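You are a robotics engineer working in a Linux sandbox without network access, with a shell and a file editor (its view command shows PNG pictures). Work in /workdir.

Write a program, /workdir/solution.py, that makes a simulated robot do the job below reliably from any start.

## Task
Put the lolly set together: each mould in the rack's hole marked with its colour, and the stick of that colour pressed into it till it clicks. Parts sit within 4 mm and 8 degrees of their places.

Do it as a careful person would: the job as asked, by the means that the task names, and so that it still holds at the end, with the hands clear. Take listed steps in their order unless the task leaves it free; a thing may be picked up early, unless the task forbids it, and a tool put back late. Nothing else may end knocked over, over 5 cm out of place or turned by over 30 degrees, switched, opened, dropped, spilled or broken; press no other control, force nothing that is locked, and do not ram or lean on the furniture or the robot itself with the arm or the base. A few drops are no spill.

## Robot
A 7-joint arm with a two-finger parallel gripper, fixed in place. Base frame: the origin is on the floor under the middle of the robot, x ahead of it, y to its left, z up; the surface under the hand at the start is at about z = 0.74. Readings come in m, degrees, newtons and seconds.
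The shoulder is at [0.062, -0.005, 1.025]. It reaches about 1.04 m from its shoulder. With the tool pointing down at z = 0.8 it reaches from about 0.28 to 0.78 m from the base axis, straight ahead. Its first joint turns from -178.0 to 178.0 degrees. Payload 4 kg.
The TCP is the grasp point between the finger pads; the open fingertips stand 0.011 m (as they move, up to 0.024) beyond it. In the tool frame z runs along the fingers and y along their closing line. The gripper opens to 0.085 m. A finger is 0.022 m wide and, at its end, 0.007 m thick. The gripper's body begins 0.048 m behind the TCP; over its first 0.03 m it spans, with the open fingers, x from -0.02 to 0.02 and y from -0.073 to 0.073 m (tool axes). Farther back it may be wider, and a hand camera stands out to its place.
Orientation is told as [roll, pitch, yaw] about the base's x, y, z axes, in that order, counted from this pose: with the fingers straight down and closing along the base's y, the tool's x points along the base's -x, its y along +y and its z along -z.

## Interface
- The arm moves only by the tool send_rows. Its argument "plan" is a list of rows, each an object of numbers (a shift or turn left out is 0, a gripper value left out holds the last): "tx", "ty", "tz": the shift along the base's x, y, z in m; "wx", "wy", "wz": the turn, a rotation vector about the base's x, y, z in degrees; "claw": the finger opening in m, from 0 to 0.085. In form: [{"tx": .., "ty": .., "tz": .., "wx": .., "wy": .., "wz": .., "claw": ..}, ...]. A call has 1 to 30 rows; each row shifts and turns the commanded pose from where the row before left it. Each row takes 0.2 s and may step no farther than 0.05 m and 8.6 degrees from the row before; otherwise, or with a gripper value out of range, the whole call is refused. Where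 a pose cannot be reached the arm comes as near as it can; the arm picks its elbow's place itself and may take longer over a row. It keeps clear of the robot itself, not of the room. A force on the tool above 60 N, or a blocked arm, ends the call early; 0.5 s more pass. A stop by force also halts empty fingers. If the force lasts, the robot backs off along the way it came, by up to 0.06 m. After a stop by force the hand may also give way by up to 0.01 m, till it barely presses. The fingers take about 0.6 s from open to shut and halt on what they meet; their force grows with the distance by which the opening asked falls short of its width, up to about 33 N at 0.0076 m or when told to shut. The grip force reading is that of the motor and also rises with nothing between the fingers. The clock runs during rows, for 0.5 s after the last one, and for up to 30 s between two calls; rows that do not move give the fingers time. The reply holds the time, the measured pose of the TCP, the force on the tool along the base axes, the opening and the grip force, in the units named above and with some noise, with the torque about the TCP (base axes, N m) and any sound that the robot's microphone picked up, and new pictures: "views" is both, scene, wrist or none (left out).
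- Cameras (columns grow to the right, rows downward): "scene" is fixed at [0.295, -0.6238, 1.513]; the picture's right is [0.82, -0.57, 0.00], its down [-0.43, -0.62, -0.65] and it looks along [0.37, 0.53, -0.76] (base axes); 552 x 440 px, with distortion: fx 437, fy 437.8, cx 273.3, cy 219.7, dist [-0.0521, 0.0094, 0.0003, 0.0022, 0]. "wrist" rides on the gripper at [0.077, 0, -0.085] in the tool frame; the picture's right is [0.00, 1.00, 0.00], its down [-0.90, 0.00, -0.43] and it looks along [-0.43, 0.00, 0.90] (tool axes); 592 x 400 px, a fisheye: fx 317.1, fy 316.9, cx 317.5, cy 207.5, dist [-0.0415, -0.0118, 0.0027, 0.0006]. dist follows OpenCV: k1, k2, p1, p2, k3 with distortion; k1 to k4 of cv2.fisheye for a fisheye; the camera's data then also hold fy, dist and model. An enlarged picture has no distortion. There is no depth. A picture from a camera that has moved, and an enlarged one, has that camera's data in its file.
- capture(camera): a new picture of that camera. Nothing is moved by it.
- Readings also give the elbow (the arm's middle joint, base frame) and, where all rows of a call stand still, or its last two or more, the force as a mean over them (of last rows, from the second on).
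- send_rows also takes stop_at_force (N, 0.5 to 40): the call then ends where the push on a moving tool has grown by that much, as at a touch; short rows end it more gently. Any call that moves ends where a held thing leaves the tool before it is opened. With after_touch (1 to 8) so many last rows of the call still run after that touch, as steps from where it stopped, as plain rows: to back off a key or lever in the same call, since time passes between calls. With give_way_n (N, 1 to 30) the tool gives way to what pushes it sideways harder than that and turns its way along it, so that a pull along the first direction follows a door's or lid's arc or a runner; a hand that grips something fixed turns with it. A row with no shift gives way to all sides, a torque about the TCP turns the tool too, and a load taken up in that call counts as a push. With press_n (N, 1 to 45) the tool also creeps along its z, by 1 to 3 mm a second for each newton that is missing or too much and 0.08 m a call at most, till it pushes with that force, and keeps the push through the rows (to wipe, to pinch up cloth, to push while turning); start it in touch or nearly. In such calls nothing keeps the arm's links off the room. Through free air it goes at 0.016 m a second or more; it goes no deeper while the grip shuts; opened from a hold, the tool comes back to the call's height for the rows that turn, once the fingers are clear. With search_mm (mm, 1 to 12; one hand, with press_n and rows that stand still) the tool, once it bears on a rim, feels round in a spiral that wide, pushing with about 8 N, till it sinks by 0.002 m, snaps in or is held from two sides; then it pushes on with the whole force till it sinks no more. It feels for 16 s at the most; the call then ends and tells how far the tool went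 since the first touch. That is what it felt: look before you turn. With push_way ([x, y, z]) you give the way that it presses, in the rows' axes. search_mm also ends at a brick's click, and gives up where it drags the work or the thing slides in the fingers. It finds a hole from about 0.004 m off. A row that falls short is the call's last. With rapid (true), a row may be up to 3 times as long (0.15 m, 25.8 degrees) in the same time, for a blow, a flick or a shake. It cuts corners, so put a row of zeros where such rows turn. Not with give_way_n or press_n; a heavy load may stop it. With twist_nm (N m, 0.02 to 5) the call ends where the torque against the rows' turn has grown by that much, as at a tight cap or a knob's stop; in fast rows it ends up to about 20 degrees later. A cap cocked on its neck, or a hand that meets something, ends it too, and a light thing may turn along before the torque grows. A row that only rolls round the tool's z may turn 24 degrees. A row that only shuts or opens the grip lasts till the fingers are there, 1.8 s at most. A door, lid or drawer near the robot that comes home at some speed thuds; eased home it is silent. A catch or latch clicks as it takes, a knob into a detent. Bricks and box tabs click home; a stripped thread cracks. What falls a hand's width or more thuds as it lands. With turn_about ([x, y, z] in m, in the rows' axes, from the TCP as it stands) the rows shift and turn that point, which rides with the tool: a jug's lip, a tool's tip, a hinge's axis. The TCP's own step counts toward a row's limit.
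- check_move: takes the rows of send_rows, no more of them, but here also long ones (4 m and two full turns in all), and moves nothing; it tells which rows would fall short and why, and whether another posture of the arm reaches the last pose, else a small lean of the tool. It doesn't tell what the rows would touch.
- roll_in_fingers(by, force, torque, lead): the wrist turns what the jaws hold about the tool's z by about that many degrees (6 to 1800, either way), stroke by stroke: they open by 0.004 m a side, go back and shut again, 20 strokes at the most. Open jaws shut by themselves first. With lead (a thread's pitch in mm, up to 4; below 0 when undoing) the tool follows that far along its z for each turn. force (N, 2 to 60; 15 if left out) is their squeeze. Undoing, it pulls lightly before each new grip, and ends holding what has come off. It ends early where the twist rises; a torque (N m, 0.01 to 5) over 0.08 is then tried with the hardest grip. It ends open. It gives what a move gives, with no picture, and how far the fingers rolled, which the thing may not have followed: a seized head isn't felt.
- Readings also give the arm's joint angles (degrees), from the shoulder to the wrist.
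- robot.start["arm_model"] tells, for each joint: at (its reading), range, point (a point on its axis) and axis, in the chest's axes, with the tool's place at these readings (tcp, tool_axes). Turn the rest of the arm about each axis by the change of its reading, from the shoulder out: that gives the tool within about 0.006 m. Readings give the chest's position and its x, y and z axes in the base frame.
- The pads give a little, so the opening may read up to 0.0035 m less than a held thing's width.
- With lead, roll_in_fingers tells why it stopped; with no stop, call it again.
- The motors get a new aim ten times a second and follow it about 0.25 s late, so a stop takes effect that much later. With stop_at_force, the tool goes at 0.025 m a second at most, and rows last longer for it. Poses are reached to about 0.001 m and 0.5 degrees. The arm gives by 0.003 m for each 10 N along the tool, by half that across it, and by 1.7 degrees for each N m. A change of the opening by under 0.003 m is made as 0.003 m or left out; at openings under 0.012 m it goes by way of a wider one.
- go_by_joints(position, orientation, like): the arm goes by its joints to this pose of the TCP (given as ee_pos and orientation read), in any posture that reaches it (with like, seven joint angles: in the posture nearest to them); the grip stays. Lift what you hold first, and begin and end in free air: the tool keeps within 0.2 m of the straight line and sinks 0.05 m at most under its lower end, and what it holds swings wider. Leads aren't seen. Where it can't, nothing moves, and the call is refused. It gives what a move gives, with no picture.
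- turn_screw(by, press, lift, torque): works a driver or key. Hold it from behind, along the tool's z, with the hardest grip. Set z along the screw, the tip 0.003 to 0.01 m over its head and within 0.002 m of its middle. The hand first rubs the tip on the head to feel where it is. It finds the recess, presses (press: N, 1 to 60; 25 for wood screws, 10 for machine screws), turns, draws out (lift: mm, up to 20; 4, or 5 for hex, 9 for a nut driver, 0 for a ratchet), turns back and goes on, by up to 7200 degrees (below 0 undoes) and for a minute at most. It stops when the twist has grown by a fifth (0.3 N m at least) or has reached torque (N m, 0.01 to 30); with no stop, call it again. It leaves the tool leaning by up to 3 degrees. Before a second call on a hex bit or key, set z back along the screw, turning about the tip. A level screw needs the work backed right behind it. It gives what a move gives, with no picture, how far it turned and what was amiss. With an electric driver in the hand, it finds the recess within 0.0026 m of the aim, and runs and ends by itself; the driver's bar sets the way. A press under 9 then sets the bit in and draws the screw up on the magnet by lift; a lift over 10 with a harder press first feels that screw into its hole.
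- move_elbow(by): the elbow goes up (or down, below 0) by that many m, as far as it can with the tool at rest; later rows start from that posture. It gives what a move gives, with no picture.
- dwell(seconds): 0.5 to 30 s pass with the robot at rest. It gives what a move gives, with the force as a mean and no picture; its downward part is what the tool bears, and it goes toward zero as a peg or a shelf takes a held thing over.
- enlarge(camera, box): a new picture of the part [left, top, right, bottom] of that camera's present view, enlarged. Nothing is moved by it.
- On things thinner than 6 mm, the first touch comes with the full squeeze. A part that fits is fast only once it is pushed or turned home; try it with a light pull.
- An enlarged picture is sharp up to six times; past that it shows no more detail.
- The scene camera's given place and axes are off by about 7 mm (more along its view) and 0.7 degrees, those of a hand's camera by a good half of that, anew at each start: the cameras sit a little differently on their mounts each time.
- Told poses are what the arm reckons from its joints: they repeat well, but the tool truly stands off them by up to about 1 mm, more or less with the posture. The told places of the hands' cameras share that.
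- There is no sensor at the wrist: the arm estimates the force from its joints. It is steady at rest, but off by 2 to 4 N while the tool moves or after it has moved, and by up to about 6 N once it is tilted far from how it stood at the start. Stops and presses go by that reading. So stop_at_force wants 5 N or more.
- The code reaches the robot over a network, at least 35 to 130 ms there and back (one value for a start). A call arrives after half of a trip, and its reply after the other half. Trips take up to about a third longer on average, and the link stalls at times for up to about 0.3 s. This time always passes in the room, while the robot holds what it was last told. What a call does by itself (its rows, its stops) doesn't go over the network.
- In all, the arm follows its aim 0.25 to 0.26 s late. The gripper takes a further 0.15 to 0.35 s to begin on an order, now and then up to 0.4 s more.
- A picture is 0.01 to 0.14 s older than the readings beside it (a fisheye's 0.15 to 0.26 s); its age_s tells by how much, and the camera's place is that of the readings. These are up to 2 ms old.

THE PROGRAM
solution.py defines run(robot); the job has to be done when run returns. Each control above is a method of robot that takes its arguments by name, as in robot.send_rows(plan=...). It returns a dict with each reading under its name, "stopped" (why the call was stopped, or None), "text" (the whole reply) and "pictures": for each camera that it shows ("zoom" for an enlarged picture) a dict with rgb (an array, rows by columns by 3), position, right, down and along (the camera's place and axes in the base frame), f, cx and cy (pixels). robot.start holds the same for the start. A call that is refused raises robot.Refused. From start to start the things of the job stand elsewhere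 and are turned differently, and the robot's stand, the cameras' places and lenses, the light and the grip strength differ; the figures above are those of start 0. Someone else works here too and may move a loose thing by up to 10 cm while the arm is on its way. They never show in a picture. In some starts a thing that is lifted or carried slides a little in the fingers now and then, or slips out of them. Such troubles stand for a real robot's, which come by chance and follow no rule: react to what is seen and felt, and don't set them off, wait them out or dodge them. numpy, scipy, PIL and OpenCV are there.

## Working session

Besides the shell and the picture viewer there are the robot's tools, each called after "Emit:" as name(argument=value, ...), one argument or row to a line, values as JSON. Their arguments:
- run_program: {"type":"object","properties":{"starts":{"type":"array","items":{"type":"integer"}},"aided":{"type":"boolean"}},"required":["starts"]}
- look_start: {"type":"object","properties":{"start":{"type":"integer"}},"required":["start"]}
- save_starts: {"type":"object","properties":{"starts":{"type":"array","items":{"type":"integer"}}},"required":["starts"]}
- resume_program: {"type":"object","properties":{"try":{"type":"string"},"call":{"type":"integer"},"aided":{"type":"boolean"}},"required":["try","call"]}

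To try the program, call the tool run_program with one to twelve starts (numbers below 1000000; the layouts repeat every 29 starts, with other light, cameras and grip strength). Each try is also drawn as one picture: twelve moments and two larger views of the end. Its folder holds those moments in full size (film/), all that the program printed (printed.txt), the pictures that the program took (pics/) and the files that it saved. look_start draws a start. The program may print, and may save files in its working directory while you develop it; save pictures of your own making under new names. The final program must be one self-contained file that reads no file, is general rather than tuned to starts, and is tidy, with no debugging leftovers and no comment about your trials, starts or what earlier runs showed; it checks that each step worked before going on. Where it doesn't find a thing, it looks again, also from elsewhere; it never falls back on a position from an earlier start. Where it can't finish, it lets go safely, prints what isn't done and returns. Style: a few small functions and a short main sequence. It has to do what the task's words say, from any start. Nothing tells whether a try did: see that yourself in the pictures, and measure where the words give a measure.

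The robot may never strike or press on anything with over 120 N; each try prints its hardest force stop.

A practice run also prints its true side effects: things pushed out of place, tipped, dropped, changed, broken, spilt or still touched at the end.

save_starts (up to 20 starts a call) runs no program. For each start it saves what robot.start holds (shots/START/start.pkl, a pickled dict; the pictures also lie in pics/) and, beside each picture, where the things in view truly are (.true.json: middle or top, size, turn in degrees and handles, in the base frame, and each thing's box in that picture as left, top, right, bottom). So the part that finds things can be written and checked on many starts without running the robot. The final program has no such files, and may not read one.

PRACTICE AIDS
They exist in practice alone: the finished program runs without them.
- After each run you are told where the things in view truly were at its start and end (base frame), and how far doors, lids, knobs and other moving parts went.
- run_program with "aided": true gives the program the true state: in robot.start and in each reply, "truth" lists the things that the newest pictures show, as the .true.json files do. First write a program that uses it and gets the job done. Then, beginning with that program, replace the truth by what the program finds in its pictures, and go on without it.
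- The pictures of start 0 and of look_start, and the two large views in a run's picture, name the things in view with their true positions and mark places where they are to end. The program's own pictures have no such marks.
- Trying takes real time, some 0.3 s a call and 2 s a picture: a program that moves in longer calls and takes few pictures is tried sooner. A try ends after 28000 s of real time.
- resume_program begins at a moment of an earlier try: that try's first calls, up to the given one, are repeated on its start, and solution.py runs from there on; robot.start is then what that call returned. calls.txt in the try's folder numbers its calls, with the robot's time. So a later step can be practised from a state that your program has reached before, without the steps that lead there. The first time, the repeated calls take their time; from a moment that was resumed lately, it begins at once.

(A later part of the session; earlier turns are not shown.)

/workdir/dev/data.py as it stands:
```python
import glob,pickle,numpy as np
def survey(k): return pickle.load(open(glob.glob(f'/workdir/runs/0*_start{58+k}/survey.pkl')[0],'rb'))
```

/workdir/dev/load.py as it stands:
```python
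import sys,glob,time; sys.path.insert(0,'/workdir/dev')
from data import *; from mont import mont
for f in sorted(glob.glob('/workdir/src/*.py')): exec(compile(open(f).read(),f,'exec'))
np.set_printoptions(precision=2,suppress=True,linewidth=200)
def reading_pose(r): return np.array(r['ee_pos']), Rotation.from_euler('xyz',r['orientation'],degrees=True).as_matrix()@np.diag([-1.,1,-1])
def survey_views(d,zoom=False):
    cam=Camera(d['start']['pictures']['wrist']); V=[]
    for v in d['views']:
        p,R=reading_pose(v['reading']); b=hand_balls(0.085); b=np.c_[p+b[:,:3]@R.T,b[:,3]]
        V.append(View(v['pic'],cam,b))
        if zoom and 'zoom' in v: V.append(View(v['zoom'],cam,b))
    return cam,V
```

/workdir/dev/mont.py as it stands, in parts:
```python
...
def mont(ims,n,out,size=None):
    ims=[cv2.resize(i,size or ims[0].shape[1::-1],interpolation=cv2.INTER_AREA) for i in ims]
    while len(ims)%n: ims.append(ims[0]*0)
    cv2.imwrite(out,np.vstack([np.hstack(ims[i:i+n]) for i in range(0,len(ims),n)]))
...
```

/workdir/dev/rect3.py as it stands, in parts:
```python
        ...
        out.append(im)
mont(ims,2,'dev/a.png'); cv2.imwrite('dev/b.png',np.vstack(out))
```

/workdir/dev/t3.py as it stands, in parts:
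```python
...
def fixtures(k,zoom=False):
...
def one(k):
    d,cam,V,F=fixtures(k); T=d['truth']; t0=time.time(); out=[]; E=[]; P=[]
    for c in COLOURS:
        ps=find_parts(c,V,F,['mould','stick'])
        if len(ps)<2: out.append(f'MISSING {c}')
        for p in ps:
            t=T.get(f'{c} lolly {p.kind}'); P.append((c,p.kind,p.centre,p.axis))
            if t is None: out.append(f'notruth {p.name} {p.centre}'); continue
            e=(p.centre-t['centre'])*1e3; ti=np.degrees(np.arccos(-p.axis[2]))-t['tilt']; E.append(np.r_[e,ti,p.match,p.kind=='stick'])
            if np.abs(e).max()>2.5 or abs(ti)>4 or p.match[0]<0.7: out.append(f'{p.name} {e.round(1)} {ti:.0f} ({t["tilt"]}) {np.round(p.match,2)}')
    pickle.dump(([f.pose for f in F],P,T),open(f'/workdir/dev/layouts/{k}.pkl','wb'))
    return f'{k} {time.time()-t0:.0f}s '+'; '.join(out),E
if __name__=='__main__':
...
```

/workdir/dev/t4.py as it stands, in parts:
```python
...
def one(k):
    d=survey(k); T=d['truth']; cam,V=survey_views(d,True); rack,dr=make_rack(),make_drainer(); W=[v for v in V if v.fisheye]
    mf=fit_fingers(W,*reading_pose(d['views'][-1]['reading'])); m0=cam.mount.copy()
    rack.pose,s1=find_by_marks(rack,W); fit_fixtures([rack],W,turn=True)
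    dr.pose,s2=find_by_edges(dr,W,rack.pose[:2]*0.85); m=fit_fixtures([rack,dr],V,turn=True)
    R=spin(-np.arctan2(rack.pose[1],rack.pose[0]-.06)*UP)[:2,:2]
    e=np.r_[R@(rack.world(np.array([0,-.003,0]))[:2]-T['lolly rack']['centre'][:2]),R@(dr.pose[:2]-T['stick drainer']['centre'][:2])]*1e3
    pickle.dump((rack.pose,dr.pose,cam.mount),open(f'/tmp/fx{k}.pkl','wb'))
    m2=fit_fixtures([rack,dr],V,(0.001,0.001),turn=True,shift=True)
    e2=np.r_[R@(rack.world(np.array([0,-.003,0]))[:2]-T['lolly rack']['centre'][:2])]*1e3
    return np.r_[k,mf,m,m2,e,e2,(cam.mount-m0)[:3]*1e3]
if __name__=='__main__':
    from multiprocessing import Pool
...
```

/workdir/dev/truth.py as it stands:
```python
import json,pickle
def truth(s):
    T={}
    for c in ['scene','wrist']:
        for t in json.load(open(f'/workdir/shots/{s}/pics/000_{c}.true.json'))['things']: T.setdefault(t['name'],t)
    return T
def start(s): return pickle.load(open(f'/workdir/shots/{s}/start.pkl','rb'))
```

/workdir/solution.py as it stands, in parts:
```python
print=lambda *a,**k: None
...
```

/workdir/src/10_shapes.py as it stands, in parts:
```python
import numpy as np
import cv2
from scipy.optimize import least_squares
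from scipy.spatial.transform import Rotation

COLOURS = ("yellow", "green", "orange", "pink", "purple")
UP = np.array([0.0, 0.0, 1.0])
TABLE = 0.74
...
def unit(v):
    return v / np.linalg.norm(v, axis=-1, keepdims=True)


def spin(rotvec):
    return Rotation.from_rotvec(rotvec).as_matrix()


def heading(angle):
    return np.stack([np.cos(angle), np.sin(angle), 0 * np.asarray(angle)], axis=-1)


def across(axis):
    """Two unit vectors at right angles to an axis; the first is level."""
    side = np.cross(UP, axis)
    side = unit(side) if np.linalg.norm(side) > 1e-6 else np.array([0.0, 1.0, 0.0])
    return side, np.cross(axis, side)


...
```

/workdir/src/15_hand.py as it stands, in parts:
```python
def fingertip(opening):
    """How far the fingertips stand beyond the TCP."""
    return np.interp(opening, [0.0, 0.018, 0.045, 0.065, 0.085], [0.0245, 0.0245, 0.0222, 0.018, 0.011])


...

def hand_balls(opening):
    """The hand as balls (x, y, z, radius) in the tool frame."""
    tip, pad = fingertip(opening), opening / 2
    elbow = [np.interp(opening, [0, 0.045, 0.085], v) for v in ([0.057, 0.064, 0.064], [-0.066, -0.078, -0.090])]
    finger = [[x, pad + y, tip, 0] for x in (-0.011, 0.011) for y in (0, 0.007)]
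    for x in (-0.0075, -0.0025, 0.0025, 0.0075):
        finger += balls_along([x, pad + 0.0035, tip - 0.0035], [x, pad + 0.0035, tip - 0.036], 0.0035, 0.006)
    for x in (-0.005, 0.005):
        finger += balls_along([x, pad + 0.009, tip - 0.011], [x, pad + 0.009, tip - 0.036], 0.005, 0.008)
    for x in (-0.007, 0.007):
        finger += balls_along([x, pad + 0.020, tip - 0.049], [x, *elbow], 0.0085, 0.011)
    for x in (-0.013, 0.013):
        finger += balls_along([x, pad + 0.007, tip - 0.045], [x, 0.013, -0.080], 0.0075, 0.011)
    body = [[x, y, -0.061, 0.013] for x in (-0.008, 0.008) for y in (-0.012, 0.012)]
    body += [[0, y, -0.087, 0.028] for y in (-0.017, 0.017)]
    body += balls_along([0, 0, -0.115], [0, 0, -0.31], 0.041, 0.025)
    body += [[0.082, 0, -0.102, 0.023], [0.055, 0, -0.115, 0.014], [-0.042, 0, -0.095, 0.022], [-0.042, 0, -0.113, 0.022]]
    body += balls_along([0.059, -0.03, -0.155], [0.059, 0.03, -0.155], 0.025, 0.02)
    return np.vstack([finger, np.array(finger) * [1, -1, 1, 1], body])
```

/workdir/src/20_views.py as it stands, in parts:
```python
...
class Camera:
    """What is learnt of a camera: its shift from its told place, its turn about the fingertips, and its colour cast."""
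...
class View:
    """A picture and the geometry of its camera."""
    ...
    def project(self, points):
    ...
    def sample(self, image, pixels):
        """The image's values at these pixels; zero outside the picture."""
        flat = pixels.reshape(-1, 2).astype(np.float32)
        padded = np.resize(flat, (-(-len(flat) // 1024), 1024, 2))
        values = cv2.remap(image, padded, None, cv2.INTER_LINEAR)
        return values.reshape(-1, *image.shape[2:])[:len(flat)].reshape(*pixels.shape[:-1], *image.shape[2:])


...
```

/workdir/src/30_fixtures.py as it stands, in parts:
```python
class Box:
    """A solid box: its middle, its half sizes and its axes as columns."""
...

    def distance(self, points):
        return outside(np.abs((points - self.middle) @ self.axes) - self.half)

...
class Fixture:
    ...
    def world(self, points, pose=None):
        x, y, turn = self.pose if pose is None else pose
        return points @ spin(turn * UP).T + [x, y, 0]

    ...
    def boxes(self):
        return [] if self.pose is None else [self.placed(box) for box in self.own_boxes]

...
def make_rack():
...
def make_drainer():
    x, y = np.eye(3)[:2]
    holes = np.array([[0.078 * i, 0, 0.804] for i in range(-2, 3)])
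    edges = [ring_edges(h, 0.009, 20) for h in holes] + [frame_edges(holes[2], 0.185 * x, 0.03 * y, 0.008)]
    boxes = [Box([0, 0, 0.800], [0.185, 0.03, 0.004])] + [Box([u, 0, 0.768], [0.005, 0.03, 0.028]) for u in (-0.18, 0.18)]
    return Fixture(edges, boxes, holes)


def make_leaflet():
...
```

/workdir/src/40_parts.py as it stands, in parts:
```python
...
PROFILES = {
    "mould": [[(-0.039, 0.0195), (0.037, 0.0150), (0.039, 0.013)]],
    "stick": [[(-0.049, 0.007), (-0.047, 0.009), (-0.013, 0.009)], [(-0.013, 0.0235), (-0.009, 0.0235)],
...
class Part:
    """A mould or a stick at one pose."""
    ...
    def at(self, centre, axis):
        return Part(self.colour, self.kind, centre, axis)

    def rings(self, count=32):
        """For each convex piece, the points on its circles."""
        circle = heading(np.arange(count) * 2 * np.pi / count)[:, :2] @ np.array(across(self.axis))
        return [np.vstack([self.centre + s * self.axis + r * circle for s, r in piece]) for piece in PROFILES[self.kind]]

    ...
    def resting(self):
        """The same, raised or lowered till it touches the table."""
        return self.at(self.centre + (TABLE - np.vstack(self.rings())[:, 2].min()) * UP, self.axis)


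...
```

```bash
cd /workdir; python3 - <<'E'
s=open('src/40_parts.py').read()
a=s.index('    "mould": [['); b=s.index('}\n')
s=s[:a]+'''    "mould": [[(-0.039, 0.0197), (0.037, 0.0143), (0.039, 0.0123)]],
    "stick": [[(-0.049, 0.006), (-0.047, 0.0082), (-0.0137, 0.0082)], [(-0.0137, 0.0235), (-0.0104, 0.0235)],
              [(-0.0104, 0.0165), (-0.0065, 0.0165), (-0.0035, 0.015)], [(-0.0035, 0.004), (0.045, 0.004), (0.049, 0.002)]],
'''+s[b:]
open('src/40_parts.py','w').write(s)
E
OMP_NUM_THREADS=1 python3 dev/t3.py | tail -2
cat > dev/z.py <<'E'
from load import *
ims=[]
for k in range(29):
    poses,P,T=pickle.load(open(f'dev/layouts/{k}.pkl','rb')); d=survey(k); sc=d['start']['pictures']['scene']; S=View(sc,Camera(sc))
    u,w=np.meshgrid(np.arange(.9,-.9,-.006),np.arange(1.3,-.1,-.006)); G=np.stack([w,u,0*u+.74],-1)
    im=S.sample(S.rgb,S.project(G)).astype(np.uint8)[...,::-1].copy()
    px=lambda p:(int((.9-p[1])/.006),int((1.3-p[0])/.006))
    cv2.circle(im,px([.06,0]),8,(0,0,255),1)
    for c,kind,ce,ax in P:
        if kind=='stick': cv2.arrowedLine(im,px(ce-.05*ax),px(ce+.05*ax),(255,255,255),1,tipLength=.3)
    t=T.get('ice cube tray')
    if t: cv2.polylines(im,[np.array([px(np.array(t['centre'])+spin(np.radians(t['yaw'])*UP)@[a*.135,b*.052,0]) for a,b in((1,1),(1,-1),(-1,-1),(-1,1))])],True,(255,0,0))
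    cv2.putText(im,str(k),(3,15),0,.5,(0,255,255)); ims.append(im)
    print(k,[n for n in T if 'lolly' not in n and n not in('leaflet','stick drainer','ice cube tray')],end=';')
mont(ims,6,'dev/a.png')
E
python3 dev/z.py
```

```text
[-0.26  0.2  -0.31  0.28  0.95  3.29  0.  ] [0.87 0.68 0.38 0.18 0.02 1.59 0.  ]
[0.   0.06 0.01 1.2  0.91 3.15 1.  ] [0.99 0.99 0.4  0.68 0.04 1.64 0.  ]
0 [];1 [];2 [];3 [];4 [];5 [];6 [];7 [];8 [];9 [];10 [];11 [];12 [];13 [];14 [];15 [];16 [];17 [];18 [];19 [];20 [];21 [];22 [];23 [];24 [];25 [];26 [];27 [];28 [];
```

View /workdir/dev/a.png

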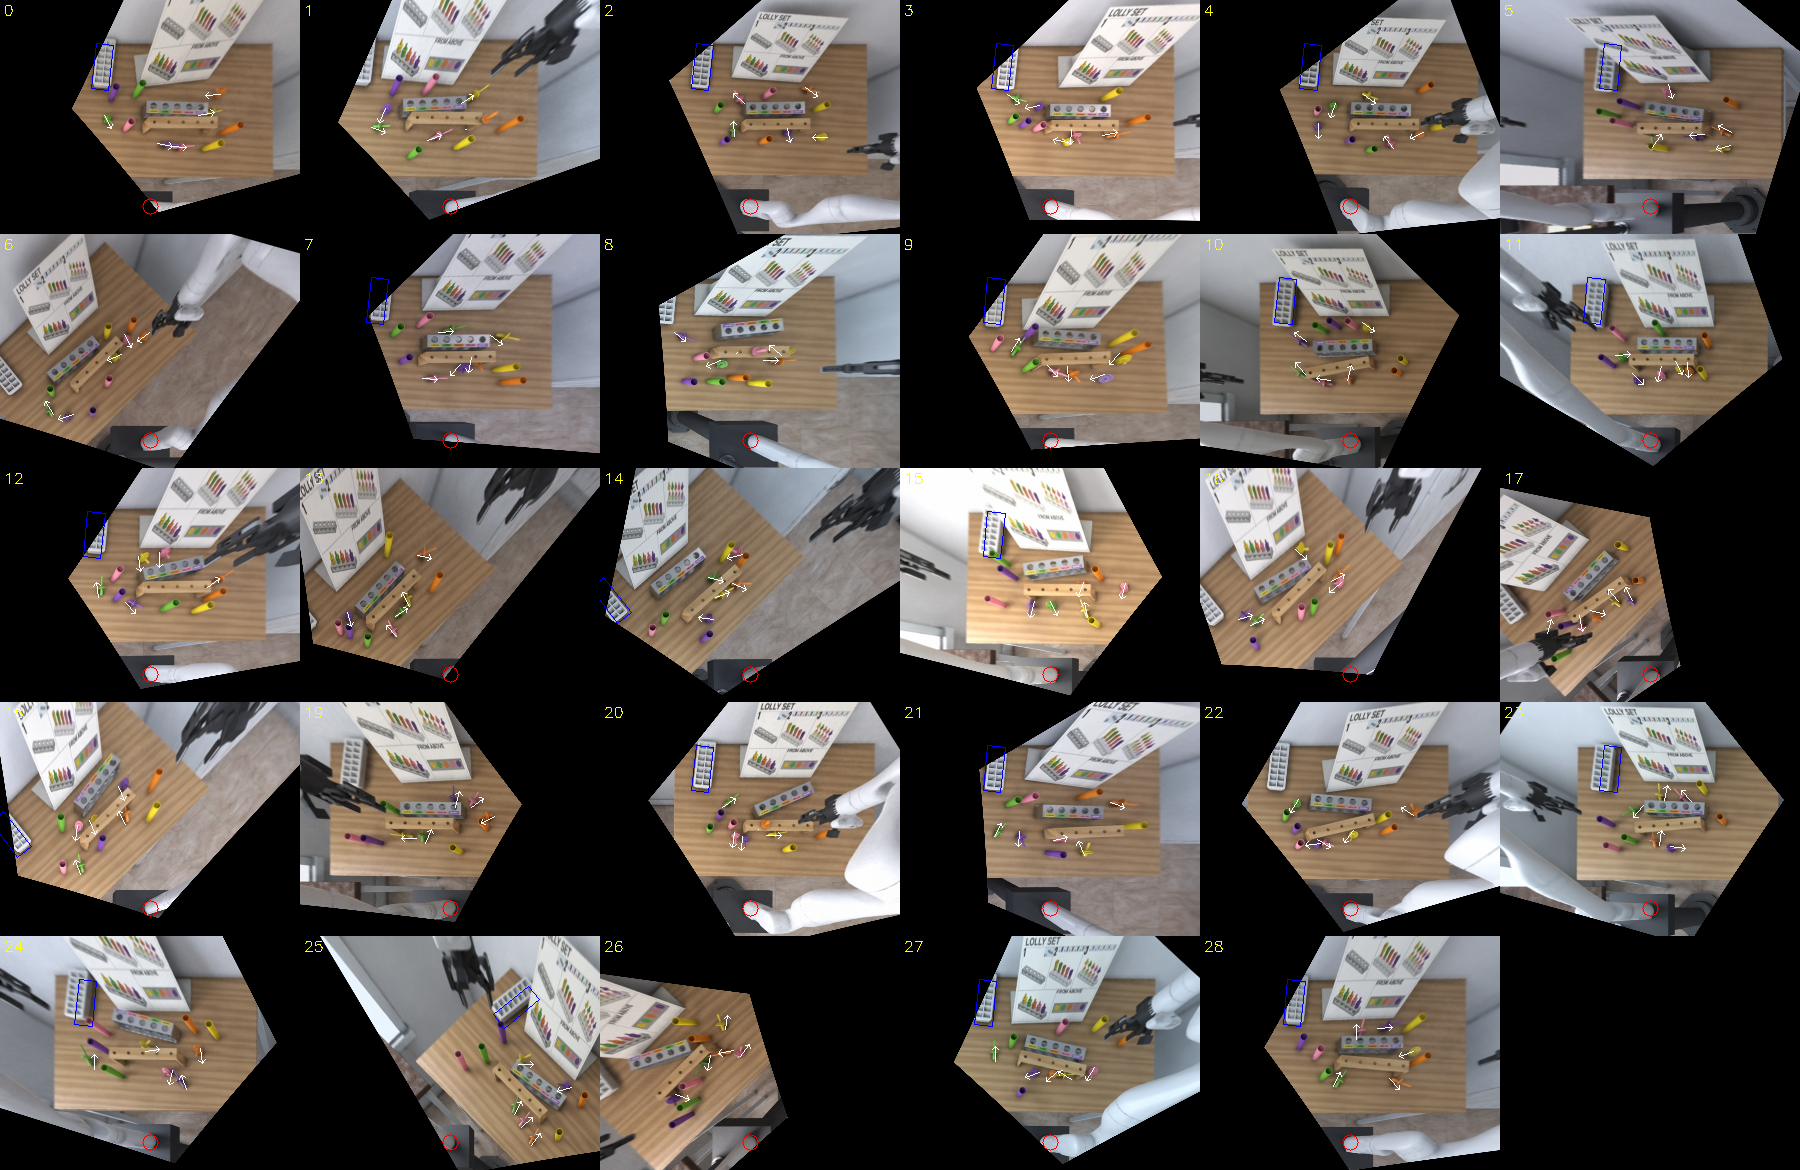

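```bash
cd /workdir; cat > dev/z.py <<'E'
from load import *
from truth import start,truth
A=[];Q=[]
for s in range(40):
    d=start(s); T=truth(s); A.append(np.r_[d['chest position'],np.ravel(d['chest axes'])[[1,2,5]],T['lolly rack']['centre'][2]]); Q.append(np.r_[d['joint angles'],d['ee_pos'],d['orientation']])
np.set_printoptions(precision=4); print(np.min(A,0),np.max(A,0)); print(np.min(Q,0),np.max(Q,0)); print(list(d)); print(d['text'][:600] if 'text' in d else '')
E
python3 dev/z.py; cat runs/011_start0/calls.txt | cut -c1-200 | head -8
```

```text
[-0.0002 -0.0003  1.0246 -0.0004  0.      0.      0.762 ] [0.0003 0.0002 1.025  0.0002 0.     0.     0.762 ]
[ -48.7     -47.8     -75.3      76.8     -35.4      69.     -158.        0.1205   -0.3247    0.9922   -0.1      -0.1      -0.2   ] [127.9     39.2     93.5     95.3     47.5     97.4    155.3      0.5417   0.4506   1.0993   0.2      0.1      0.3   ]
['stopped', 'text', 'time_s', 'ee_pos', 'orientation', 'wrist_force', 'wrist_torque', 'gripper_width', 'gripper_force', 'joint angles', 'elbow', 'chest position', 'chest axes', 'pictures', 'arm_model']
time_s: 0.0
ee_pos: [0.4988, -0.1909, 1.0222]
orientation: [0.0, 0.0, -0.1]
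wrist_force: [0.0, 0.0, 0.0]
wrist_torque: [0.0, 0.0, 0.0]
gripper_width: 0.0852
gripper_force: 0.1
joint angles: [1.2, 27.1, 39.8, 80.8, -17.4, 78.3, -141.1]
elbow: [0.2562, -0.0031, 1.3972]
chest position: [0.0, -0.0, 1.025]
chest axes: [[1.0, -0.0004, 0.0], [0.0004, 1.0, 0.0], [0.0, 0.0, 1.0]]
1 6.9 s go_by_joints
2 9.5 s go_by_joints
3 10.6 s dwell
4 10.7 s capture
5 10.8 s enlarge
6 12.9 s go_by_joints
7 21.7 s go_by_joints
8 22.8 s dwell
```

```bash
cd /workdir; cat > src/50_joints.py <<'E'
SHOULDER = np.array([0.06, 0.0, 1.0248])
UPPER_ARM, FOREARM, HAND = 0.4208, 0.3143, 0.3095
LIMITS = np.array([175, 126, 175, 145, 175, 117, 175])
SWIVELS = np.radians(np.arange(-60, 61, 7.5))
FLANGE = np.diag([-1.0, -1.0, 1.0])
FINGERS_DOWN = np.diag([-1.0, 1.0, -1.0])


def turns(angles, i, j):
    """Rotations by these angles from axis i toward axis j."""
    matrices = np.tile(np.eye(3), (*np.shape(angles), 1, 1))
    matrices[..., i, i] = matrices[..., j, j] = np.cos(angles)
    matrices[..., j, i] = np.sin(angles)
    matrices[..., i, j] = -np.sin(angles)
    return matrices


def forward(joints):
    """The elbow, the wrist, the TCP and the tool's axes at these joint angles."""
    q = np.moveaxis(np.radians(joints), -1, 0)
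    upper = turns(q[0], 0, 1) @ turns(q[1], 2, 0)
    fore = upper @ turns(q[2], 1, 0) @ turns(q[3], 2, 0)
    axes = fore @ turns(q[4], 1, 0) @ turns(q[5], 2, 0) @ turns(q[6], 1, 0) @ FLANGE
    elbow = SHOULDER + UPPER_ARM * upper[..., 2]
    wrist = elbow + FOREARM * fore[..., 2]
    return elbow, wrist, wrist + HAND * axes[..., 2], axes


def postures(tcps, axes):
    """The joint angles that bring the tool to each place: for each, one row per branch and swivel of the elbow."""
    to_wrist = (tcps - HAND * axes[:, 2] - SHOULDER)[:, None]
    span = np.linalg.norm(to_wrist, axis=-1, keepdims=True)
    if span.max() > UPPER_ARM + FOREARM - 0.002 or span.min() < 0.24:
        return None
    line = to_wrist / span
    top = unit(UP - line * line[..., 2:])
    along = (span ** 2 + UPPER_ARM ** 2 - FOREARM ** 2) / (2 * span)
    elbow = along * line + np.sqrt(UPPER_ARM ** 2 - along ** 2) * (np.c_[np.cos(SWIVELS)] * top + np.c_[np.sin(SWIVELS)] * np.cross(line, top))
    branches = []
    for lean in (1, -1):
        q1, q2 = np.arctan2(lean * elbow[..., 1], lean * elbow[..., 0]), lean * np.arccos(elbow[..., 2] / UPPER_ARM)
        upper = turns(q1, 0, 1) @ turns(q2, 2, 0)
        fore = np.einsum("...ji,...j->...i", upper, to_wrist - elbow) / FOREARM
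        q3, q4 = -np.arctan2(fore[..., 1], fore[..., 0]), np.arccos(fore[..., 2])
        hand = np.swapaxes(upper @ turns(q3, 1, 0) @ turns(q4, 2, 0), -1, -2) @ axes @ FLANGE
        for bend in (1, -1):
            q5, q6 = -np.arctan2(bend * hand[..., 1, 2], bend * hand[..., 0, 2]), bend * np.arccos(np.clip(hand[..., 2, 2], -1, 1))
            branches.append(np.stack([q1, q2, q3, q4, q5, q6, -np.arctan2(bend * hand[..., 2, 1], -bend * hand[..., 2, 0])], -1))
    return np.degrees(np.concatenate(branches, axis=1))


def easiest_posture(tcps, axes, coming_from):
    """The cost and the joint angles (a row for each place) of the easiest way to follow a line of places."""
    joints = postures(np.array(tcps), axes)
    if joints is None:
        return np.inf, None
    slack = np.minimum((LIMITS - np.abs(joints)).min(-1), np.minimum(np.abs(joints[..., 5]) - 8, joints[..., 3] - 8)).min(0)
    cost = (10 / np.maximum(slack, 1)) ** 2 + np.tile(SWIVELS, 4) ** 2 + np.abs(joints[0] - coming_from).max(-1) / 300
    cost += (np.abs(joints[..., 2]).max(0) / 120) ** 2 + (np.ptp(joints, axis=0).max(-1) / 60) ** 4
    cost[slack < 3] = np.inf
    return cost.min(), joints[:, cost.argmin()]
E
cat > src/60_plans.py <<'E'
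SAFE_HEIGHT = 0.84  # above any loose part on the table
SEAT = {"mould": 0.782, "stick": 0.8106}  # heights of the parts' middles in the finished set

Grip = namedtuple("Grip", "part width opening cost")  # the part as it lies in the tool's axes
Stance = namedtuple("Stance", "cost tcp axes empty loaded joints")  # the ways out without and with the part


class Scene:
    """What is known of the things on the table."""

    def __init__(self):
        self.rack, self.drainer, self.leaflet = self.fixtures = make_rack(), make_drainer(), make_leaflet()
        self.parts, self.clutter, self.bounds = {}, [], None

    def solids(self, *but):
        return [b for f in self.fixtures for b in f.boxes()] + self.clutter + [p for n, p in self.parts.items() if n not in but]

    def mark_bounds(self):
        """Note the area that the robot and the things span: there are no walls within it."""
        points = [SHOULDER + 0.3 * heading(np.arange(12) * np.pi / 6)] + [f.world(f.edges[:, :3]) for f in self.fixtures if f.pose is not None]
        self.bounds = ConvexHull(np.vstack(points + [p.centre for p in self.parts.values()])[:, :2]).equations

    def beyond(self, points):
        if self.bounds is None:
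            return np.zeros(points.shape[:-1])
        return (points[..., :2] @ self.bounds[:, :2].T + self.bounds[:, 2]).max(-1)

    def home(self, part):
        """The part as it stands in the finished set."""
        hole = self.rack.world(self.rack.holes[COLOURS.index(part.colour)])
        return part.at([*hole[:2], SEAT[part.kind]], -UP)


def gaps(points, radii, solids):
    """The gap from each ball to the nearest solid, up to 0.03 m."""
    radii, gap = np.broadcast_to(radii, points.shape[:-1]), np.full(points.shape[:-1], 0.03)
    low, high = points.reshape(-1, 3).min(0) - 0.08, points.reshape(-1, 3).max(0) + 0.08
    for solid in solids:
        middle, reach = solid.extent()
        if np.all((middle + reach > low) & (middle - reach < high)):
            near = np.all(np.abs(points - middle) < reach + radii[..., None] + 0.03, axis=-1)
            gap[near] = np.minimum(gap[near], solid.distance(points[near]) - radii[near])
    return gap


def risk(gap):
    return np.where(gap > 0.0012, (0.004 / np.maximum(gap, 0.0012)) ** 2, np.inf)


def hand_gaps(opening, tcps, axes, solids):
    """The hand's least gap to the solids and to the table at each pose, with more to spare away from the fingers."""
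    balls = hand_balls(opening)
    radii = balls[:, 3] + 0.07 * np.clip(-0.02 - balls[:, 2], 0, 0.15)
    points = tcps[..., None, :] + balls[:, :3] @ np.swapaxes(axes, -1, -2)
    return gaps(points, radii, solids).min(-1), (points[..., 2] - radii).min(-1) - TABLE


def between(corners, step):
    """Points along the straight lines from corner to corner."""
    return np.vstack([corners[:1]] + [np.linspace(a, b, int(np.abs(b - a).max() / step) + 2)[1:] for a, b in zip(corners, corners[1:])])


def frames(axis, rolls=0.0):
    return np.column_stack([*across(axis), axis]) @ turns(rolls, 0, 1)


@lru_cache
def grips(kind, to_fit):
    """The ways to hold a kind of part. Those `to_fit` leave it free to go into its place."""
    if kind == "mould":
        spots, slants = [(-0.030, 0.015, 0.0385), (-0.027, 0.008, 0.0385)], (0, 12, 24, 36, 48, 60, 75) + (() if to_fit else (90, 120, 150, 180))
    else:
        spots, slants = [(-0.029, 0.011, 0.016), (-0.030, 0.005, 0.016), (-0.037, 0.004, 0.016)], (0, 15, 30, 45, 55, 62, 70, 78)
        if not to_fit:
            spots += [(-0.012, 0.008, 0.047), (0.018, 0.007, 0.008), (0.036, 0.007, 0.008)]
            slants = (0, 30, 45, 60, 75, 90, 105, 115, 130, 145, 160, 175)
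    found = []
    for (place, depth, width), slant, side in product(spots, slants, (1, -1)):
        axis = np.array([side * np.sin(np.radians(slant)), 0, np.cos(np.radians(slant))])
        part = Part("", kind, (fingertip(width) - depth) * UP - place * axis, axis)
        way_in = np.outer(np.arange(0, -0.06, -0.01), UP)
        cost = risk(hand_gaps(width + 0.014, way_in, np.eye(3), [part])[0].min()) + (place > 0.03 or place < -0.035) * 0.7
        found += [Grip(part, width, width + spare, cost + extra) for spare, extra in ((0.024, 0), (0.011, 0.8)) if np.isfinite(cost) and (slant or side > 0)]
    return found


def way_out(grip, part, tcp, axes, solids):
    """The cost and corners of a way to lift a part: straight up, or first drawn out from under something."""
    points = np.vstack(part.rings(12))
    top = (SAFE_HEIGHT - min(points[:, 2].min(), tcp[2] - 0.025)) * UP
    ways = [[0 * UP, top]]
    if part.axis[2] > -0.8:
        ways += [[0 * UP, 0.002 * UP + slide, top + slide] for far in (0.02, 0.045, 0.08) for slide in far * heading(np.arange(12) * np.pi / 6)]
    least = np.minimum(gaps(points, 0, solids).min(), 0.003) - 0.0007
    for way in ways:
        shifts = between(np.array(way), 0.006)
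        if part.axis[2] > -0.8 and gaps(points + shifts[:, None], 0, solids).min() < least:
            continue
        cost = risk(hand_gaps(grip.width, tcp + shifts[::2], axes, solids)[0].min())
        if np.isfinite(cost):
            return cost + 0.3 * (len(way) - 2), tcp + np.array(way)
    return np.inf, None


def stance(scene, grip, part, coming_from, loaded_first=False, solids=None):
    """The best pose of the hand round a part that it holds with this grip, and the ways from there; or None."""
    solids = scene.solids(part.name) if solids is None else solids
    axes = frames(part.axis, np.radians(np.arange(0, 360, 15))) @ frames(grip.part.axis).T
    tcps = part.centre - axes @ grip.part.centre
    wrists = tcps - HAND * axes[..., 2]
    keep = (axes[:, 2, 2] < -0.15) & (scene.beyond(wrists) < 0.08) & (np.linalg.norm(wrists - SHOULDER, axis=1) < UPPER_ARM + FOREARM)
    axes, tcps = axes[keep], tcps[keep]
    floors = hand_gaps(grip.width, tcps, axes, [])[1] if keep.any() else np.zeros(0)
    options = []
    for tcp, tool, floor in zip(tcps[floors > 0.002], axes[floors > 0.002], floors[floors > 0.002]):
        rise = max(SAFE_HEIGHT - TABLE - floor, 0.06)
        back = -tool[:, 2] * min(rise / -tool[2, 2], 0.11)
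        empty = tcp + np.array([0 * UP, -0.04 * tool[:, 2], back, back + (rise - back[2]) * UP])
        ease = easiest_posture([tcp + rise * UP if loaded_first else empty[-1], tcp], tool, coming_from)[0]
        if np.isfinite(ease):
            cost = risk(hand_gaps(grip.opening, between(empty, 0.012), tool, solids)[0].min()) + 0.5 * risk(floor) + tool[2, 2] + 1
            options.append((cost + ease, cost, tcp, tool, empty))
    best = None
    for bound, cost, tcp, tool, empty in sorted(options, key=lambda option: option[0])[:5]:
        if bound >= (best.cost if best else np.inf):
            break
        lift, loaded = way_out(grip, part, tcp, tool, solids)
        if loaded is not None:
            line = [*loaded[::-1], *empty[1:]] if loaded_first else [*empty[::-1], *loaded[1:]]
            ease, joints = easiest_posture(line, tool, coming_from)
            if cost + lift + ease < (best.cost if best else np.inf) and arm_gap(joints, solids) > 0.02:
                best = Stance(cost + lift + ease, tcp, tool, empty, loaded, joints)
    return best


def arm_gap(joints, solids):
    elbow, wrist = forward(joints)[:2]
    points = np.linspace(elbow, wrist, 7)
    return min(gaps(points, 0.05, solids).min(), points[..., 2].min() - TABLE - 0.1)


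def holds(scene, part, to_fit, joints):
    """The grips by which the hand can take a part where it is, each with its stance, the best first."""
    found = [(grip, stance(scene, grip, part, joints)) for grip in grips(part.kind, to_fit)]
    return sorted([(g, s) for g, s in found if s], key=lambda pair: pair[0].cost + pair[1].cost)


def plan_move(scene, options, goals):
    """The cheapest of the holds and goals that go together: (cost, grip, stance at the start, goal), or None."""
    best = None
    for (grip, take), (extra, goal) in product(options[:12], goals):
        if grip.cost + take.cost + extra < (best[0] - 0.5 if best else np.inf):
            put = stance(scene, grip, goal, take.joints[-1], loaded_first=True)
            if put and grip.cost + take.cost + extra + put.cost < (best[0] if best else np.inf):
                best = grip.cost + take.cost + extra + put.cost, grip, take, goal
    return best


def beds(scene, part):
    """Free spots to lay a part on, turned so that the hand can take it well, each with a cost."""
    line = np.arange(-0.7, 0.71, 0.02)
    spots = np.stack([*np.meshgrid(line, line), np.full((len(line),) * 2, TABLE + 0.03)], -1).reshape(-1, 3)
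    things = np.vstack([f.world(f.edges[:, :3]) for f in scene.fixtures if f.pose is not None] + list(scene.used))
    sides = ConvexHull(things[:, :2]).equations
    spots = spots[(spots[:, :2] @ sides[:, :2].T + sides[:, 2]).max(1) < 0.01]
    reach = np.linalg.norm((spots - SHOULDER)[:, :2], axis=1)
    outward = unit((spots - SHOULDER) * [1, 1, 0])
    room = np.min([s.distance(spots + shift) for s in scene.solids(part.name) for shift in (0 * UP, -0.05 * outward)], axis=0)
    costs = np.where((room > 0.06) & (reach > 0.3) & (reach < 0.7), (0.05 / np.clip(room, 0.01, 0.11)) ** 2 + 8 * (reach - 0.5) ** 2, np.inf)
    costs += 0.5 * np.linalg.norm(spots - part.centre, axis=1)
    found = []
    while np.isfinite(costs.min()) and len(found) < 9:
        i = costs.argmin()
        for turn in (0, -0.8, 0.8):
            level = spin(turn * UP) @ outward[i]
            found.append((costs[i] + 0.3 * abs(turn), part.at(spots[i], level + (0.456 if part.kind == "stick" else -0.07) * UP).resting()))
        costs[np.linalg.norm(spots - spots[i], axis=1) < 0.1] = np.inf
    return found


def route(scene, start, goal, opening, held=None, floor=SAFE_HEIGHT):
    """Joint angles to pass through so that the arm and what it holds keep clear of everything; or None."""
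    solids = scene.solids() + [Box([*SHOULDER[:2], 0.85], [0.06, 0.06, 0.25])]
    load = np.vstack(held.rings(8)) if held else np.zeros((1, 3))

    def margins(joints):
        _, wrist, tcps, axes = forward(joints)
        points = tcps[:, None] + load @ np.swapaxes(axes, -1, -2)
        gap, height = hand_gaps(opening, tcps, axes, solids)
        return np.array([min(gap.min(), gaps(points, 0, solids).min(), arm_gap(joints, solids[:-1])),
                         min(height.min() + TABLE, points[..., 2].min()), -max(scene.beyond(wrist).max(), scene.beyond(tcps).max())])

    least = np.minimum([0.02, floor, -0.08], margins(np.array([start, goal])) - [0.003, 0.004, 0.01])
    dice = np.random.default_rng(0)
    for size in np.r_[0, np.linspace(4, 50, 250)]:
        share, bulge = dice.uniform(0.1, 0.5), dice.normal(size=7) * size * [0.4, 0.7, 0.4, 1, 0.7, 1, 0.7]
        vias = [np.clip(start + t * (goal - start) + bulge, 3 - LIMITS, LIMITS - 3) for t in (share, 1 - share) if size]
        corners = np.array([start, *vias, goal])
        if corners[:, 3].min() > 5 and all(np.all(margins(between(corners, step)) >= least) for step in (12, 2.5)):
            return between(corners, 60)[1:]
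    return None
E
python3 - <<'E'
s=open('src/10_shapes.py').read()
s=s.replace('''import numpy as np
import cv2
from scipy.optimize import least_squares
''','''from collections import namedtuple
from functools import lru_cache
from itertools import product

import cv2
import numpy as np
from scipy.optimize import least_squares
from scipy.spatial import ConvexHull
''')
s=s.replace('''    side = np.cross(UP, axis)
    side = unit(side) if np.linalg.norm(side) > 1e-6 else np.array([0.0, 1.0, 0.0])
''','''    side = heading(np.arctan2(axis[1], axis[0]) + np.pi / 2)
''')
open('src/10_shapes.py','w').write(s)
s=open('src/15_hand.py').read()
s=s.replace("def hand_balls","@lru_cache\ndef hand_balls")
open('src/15_hand.py','w').write(s)
s=open('src/30_fixtures.py').read()
s=s.replace('''    def distance(self, points):''','''    def extent(self):
        return self.middle, np.abs(self.axes) @ self.half

    def distance(self, points):''')
open('src/30_fixtures.py','w').write(s)
s=open('src/40_parts.py').read()
s=s.replace('''    def distance(self, points):''','''    def extent(self):
        return self.centre, np.full(3, 0.05)

    def distance(self, points):''')
open('src/40_parts.py','w').write(s)
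s=open('src/60_plans.py').read()
s=s.replace("self.parts, self.clutter, self.bounds = {}, [], None","self.parts, self.clutter, self.used, self.bounds = {}, [], [], None")
s=s.replace('''        self.bounds = ConvexHull(np.vstack(points + [p.centre for p in self.parts.values()])[:, :2]).equations''','''        self.used += [p.centre for p in self.parts.values()]
        self.bounds = ConvexHull(np.vstack(points + self.used)[:, :2]).equations''')
open('src/60_plans.py','w').write(s)
E
cat > dev/t5.py <<'E'
from load import *
def scene_of(k):
    poses,P,T=pickle.load(open(f'/workdir/dev/layouts/{k}.pkl','rb')); S=Scene()
    for f,p in zip(S.fixtures,poses): f.pose=p
    for c,kind,ce,ax in P:
        p=Part(c,kind,ce,ax); t=T.get(p.name.replace(' ',' lolly '))
        if t: p.centre=np.array(t['centre'])
        S.parts[p.name]=p
    S.mark_bounds(); return S
def desc(g): return f"b{np.degrees(np.arctan2(g.part.axis[0],g.part.axis[2])):.0f}w{g.width*1e3:.0f}"+('t' if g.opening-g.width<.02 else '')
def one(k):
    S=scene_of(k); q=np.array([0,15,0,85,0,80,0.]); out=[]; t0=time.time()
    for kind in ('mould','stick'):
        todo=[p.name for p in S.parts.values() if p.kind==kind]
        for it in range(12):
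            if not todo: break
            best=None
            for n in todo:
                p=S.parts[n]; m=plan_move(S,holds(S,p,True,q),[(0,S.home(p))])
                if m and (best is None or m[0]<best[0]): best=m
                if m and m[0]<6: break
            tag=''
            if best is None or best[0]>9:
                for n in todo:
                    p=S.parts[n]; m=plan_move(S,holds(S,p,False,q),beds(S,p))
                    if m and (best is None or m[0]+3<best[0]): best=(m[0]+3,*m[1:]); tag='RE-'
                    if m and m[0]<6: break
            if best is None: out.append(f'STUCK {todo}'); break
            c,g,take,goal=best; r1=route(S,q,take.joints[0],g.opening); del S.parts[goal.name]
            put=stance(S,g,goal,take.joints[-1],True); r2=route(S,take.joints[-1],put.joints[0],g.width,g.part); q=put.joints[-1]; S.parts[goal.name]=goal
            if not tag: todo.remove(goal.name)
            if kind=='stick' or c>4 or r1 is None or r2 is None: out.append(f"{tag}{goal.name[:2]}{kind[0]} {desc(g)} {c:.1f}"+('S' if len(take.loaded)>2 else '')+(' NOROUTE1' if r1 is None else '')+(' NOROUTE2' if r2 is None else ''))
    return f'{k} {time.time()-t0:.0f}s '+'; '.join(out)
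if __name__=='__main__':
    from multiprocessing import Pool
    for l in Pool(2).imap(one,[int(a) for a in sys.argv[1:]] or range(29)): print(l,flush=True)
E
OMP_NUM_THREADS=1 python3 dev/t5.py 0 2 8 18
```

```text
0 43s RE-yes b-90w8 4.7; RE-yes b-105w8 4.3; RE-yes b-105w8 4.2; RE-yes b-105w8 4.2; RE-yes b-105w8 4.2; RE-yes b-105w8 4.2; RE-yes b-105w8 4.2; RE-yes b-105w8 4.2; RE-yes b-105w8 4.2; RE-yes b-105w8 4.2; RE-yes b-105w8 4.2; RE-yes b-105w8 4.2
2 30s RE-yes b-115w8 4.7; yes b-78w16 3.6; RE-grs b-105w8 4.4; RE-grs b-105w8 4.1; RE-grs b-105w8 4.1; RE-grs b-105w8 4.1; RE-grs b-105w8 4.1; RE-grs b-105w8 4.1; RE-grs b-105w8 4.1; RE-grs b-105w8 4.1; RE-grs b-105w8 4.1; RE-grs b-105w8 4.1
8 38s pis b0w16 1.0; RE-yes b115w8 4.6; RE-yes b115w8 4.1; RE-yes b115w8 4.1; RE-yes b115w8 4.1; RE-yes b115w8 4.1; RE-yes b115w8 4.1; RE-yes b115w8 4.1; RE-yes b115w8 4.1; RE-yes b115w8 4.1; RE-yes b115w8 4.1; RE-yes b115w8 4.1
18 23s grs b-78w16 4.1; ors b-78w16 8.8S; RE-yes b115w47 7.3S; RE-yes b115w8 3.8; RE-yes b115w8 3.8; RE-yes b115w8 3.8; RE-yes b115w8 3.8; RE-yes b115w8 3.8; RE-yes b115w8 3.8; RE-yes b115w8 3.8; RE-yes b115w8 3.8; RE-yes b115w8 3.8
```

```bash
cd /workdir; cat > dev/z.py <<'E'
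from t5 import *
S=scene_of(0); q=np.array([0,15,0,85,0,80,0.])
p=S.parts['yellow stick']; S.parts={}; p=p.at([.42,-.1,.77],[1,0,.456]).resting(); print(p.centre)
for (place,depth) in ((-.030,.005),(-.029,.004),(-.029,.002),(-.028,.003),(-.031,.003)):
  for slant in (55,62,70,78,85):
    axis=np.array([np.sin(np.radians(slant)),0,np.cos(np.radians(slant))]); g=Part('','stick',(fingertip(.016)-depth)*UP-place*axis,axis)
    sg=hand_gaps(.030,np.outer(np.arange(0,-.06,-.01),UP),np.eye(3),[g])[0].min()
    axes=frames(p.axis,np.radians([0,180]))@frames(axis).T; t=p.centre-axes@g.centre
    G=Grip(g,.016,.04,0); a=stance(S,G,p,q); b=stance(S,G,S.home(p),q,True)
    print(place,depth,slant,'self %.1f'%(sg*1e3),'floor %.1f'%(hand_gaps(.016,t,axes,[])[1].max()*1e3),a and round(a.cost,1),b and round(b.cost,1))
E
python3 dev/z.py
```

```text
[ 0.42 -0.1   0.77]
-0.03 0.005 55 self 5.0 floor 2.6 None 0.7
-0.03 0.005 62 self 4.7 floor 2.8 None 0.9
-0.03 0.005 70 self 4.6 floor 3.3 None 1.0
-0.03 0.005 78 self 4.7 floor 4.1 None 1.2
-0.03 0.005 85 self 5.0 floor 4.8 None None
-0.029 0.004 55 self 4.6 floor 3.5 None 0.7
-0.029 0.004 62 self 4.2 floor 3.9 None 0.9
-0.029 0.004 70 self 3.9 floor 4.5 None 1.0
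-0.029 0.004 78 self 3.9 floor 5.3 None 1.2
-0.029 0.004 85 self 4.1 floor 6.1 None None
-0.029 0.002 55 self 5.7 floor 4.5 None 0.7
-0.029 0.002 62 self 5.1 floor 5.1 None 0.9
-0.029 0.002 70 self 4.6 floor 5.9 None 1.0
-0.029 0.002 78 self 4.3 floor 6.9 None 1.2
-0.029 0.002 85 self 4.3 floor 7.9 None None
-0.028 0.003 55 self 4.2 floor 4.4 None 0.7
-0.028 0.003 62 self 3.7 floor 4.9 None 0.9
-0.028 0.003 70 self 3.3 floor 5.6 None 1.0
-0.028 0.003 78 self 3.1 floor 6.5 None 1.2
-0.028 0.003 85 self 3.2 floor 7.4 None None
-0.031 0.003 55 self 6.8 floor 3.2 None 0.7
-0.031 0.003 62 self 6.7 floor 3.6 None 0.9
-0.031 0.003 70 self 6.3 floor 4.4 None 1.0
-0.031 0.003 78 self 6.1 floor 5.2 None 1.2
-0.031 0.003 85 self 6.2 floor 6.2 None None
```

```bash
cd /workdir; cat > dev/z.py <<'E'
from t5 import *
S=Scene(); q=np.array([0,15,0,85,0,80,0.]); p0=Part('yellow','stick',[0,0,0],UP)
for slant in (70,-70,62,78):
  axis=np.array([np.sin(np.radians(slant)),0,np.cos(np.radians(slant))]); g=Part('','stick',(fingertip(.016)-.004)*UP+.0295*axis,axis); G=Grip(g,.016,.04,0)
  print(slant)
  for r in (.3,.35,.4,.45,.5,.55,.6,.7,.8):
    row=[]
    for h in range(0,181,15):
        p=p0.at([.06+r,0,.77],heading(np.radians(h))+.456*UP).resting(); a=stance(S,G,p,q); row.append('%4.1f'%a.cost if a else '   -')
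    print(r,*row)
E
python3 dev/z.py
```

```text
70
0.3    -    -    -    -  3.1  1.6  1.4  1.5  1.6  1.6  1.8  2.2  2.9
0.35    -    -    -    -  1.8  1.4  1.4  1.5  1.5  1.7  2.7 10.1    -
0.4    -    -    -  3.2  1.5  1.4  1.4  1.4  1.6  3.0    -    -    -
0.45    -    -    -  1.8  1.4  1.3  1.4  1.4  2.1    -    -    -    -
0.5    -    -  4.8  1.5  1.3  1.3  1.3  1.5    -    -    -    -    -
0.55    -    -  1.8  1.3  1.3  1.3  1.3  2.5    -    -    -    -    -
0.6  5.9  2.4  1.4  1.3  1.3  1.2  1.4    -    -    -    -    -    -
0.7  1.8  1.5  1.3  1.3  1.2  1.2    -    -    -    -    -    -    -
0.8  2.0  1.5  1.3  1.2  1.3    -    -    -    -    -    -    -    -
-70
0.3    -    -    -    -  2.9  1.3  1.1  1.0  1.0  1.1  1.3  1.5  1.6
0.35    -    -    -    -  1.6  1.1  1.0  1.0  1.1  1.3  2.3  9.7    -
0.4    -    -    -  3.0  1.2  1.0  1.0  1.0  1.2  2.7    -    -    -
0.45    -    -    -  1.6  1.1  1.0  1.0  1.1  1.8    -    -    -    -
0.5    -    -  4.8  1.3  1.0  1.0  1.0  1.3    -    -    -    -    -
0.55    -    -  1.8  1.1  1.0  1.0  1.1  2.3    -    -    -    -    -
0.6  6.1  2.5  1.4  1.1  1.0  1.0  1.2    -    -    -    -    -    -
0.7  1.9  1.5  1.2  1.1  1.0  1.1    -    -    -    -    -    -    -
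0.8  2.0  1.5  1.2  1.1  1.2    -    -    -    -    -    -    -    -
62
0.3    -    -    -    -  2.6  1.8  1.7  1.8  1.9  2.2  4.5    -    -
0.35    -    -    -    -  2.0  1.7  1.7  1.8  2.0  5.2    -    -    -
0.4    -    -    -  3.3  1.7  1.6  1.7  1.8  2.8    -    -    -    -
0.45    -    -    -  2.0  1.6  1.6  1.7  1.9    -    -    -    -    -
0.5    -    -    -  1.7  1.6  1.6  1.6  2.7    -    -    -    -    -
0.55    -    -  2.7  1.6  1.6  1.6  1.7    -    -    -    -    -    -
0.6    -    -  1.8  1.6  1.6  1.5  1.9    -    -    -    -    -    -
0.7  1.9  1.7  1.6  1.5  1.5  1.6    -    -    -    -    -    -    -
0.8  2.1  1.7  1.6  1.5  1.5    -    -    -    -    -    -    -    -
78
0.3    -    -    -    -  5.3  1.5  1.2  1.3  1.3  1.3  1.5  1.7  1.9
0.35    -    -    -    -  1.8  1.2  1.2  1.2  1.2  1.3  1.5  1.7  2.1
0.4    -    -    -  2.7  1.3  1.1  1.1  1.2  1.2  1.3  1.7  3.2  5.8
0.45    -    - 11.2  1.5  1.1  1.1  1.1  1.1  1.2  1.9    -    -    -
0.5    -    -  2.0  1.2  1.1  1.1  1.1  1.1  1.6    -    -    -    -
0.55  4.2  2.2  1.3  1.1  1.0  1.0  1.1  1.2    -    -    -    -    -
0.6  1.8  1.4  1.2  1.1  1.0  1.0  1.1    -    -    -    -    -    -
0.7  1.7  1.3  1.1  1.0  0.9  1.0    -    -    -    -    -    -    -
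0.8  1.6  1.2  1.0  0.9  1.3    -    -    -    -    -    -    -    -
```

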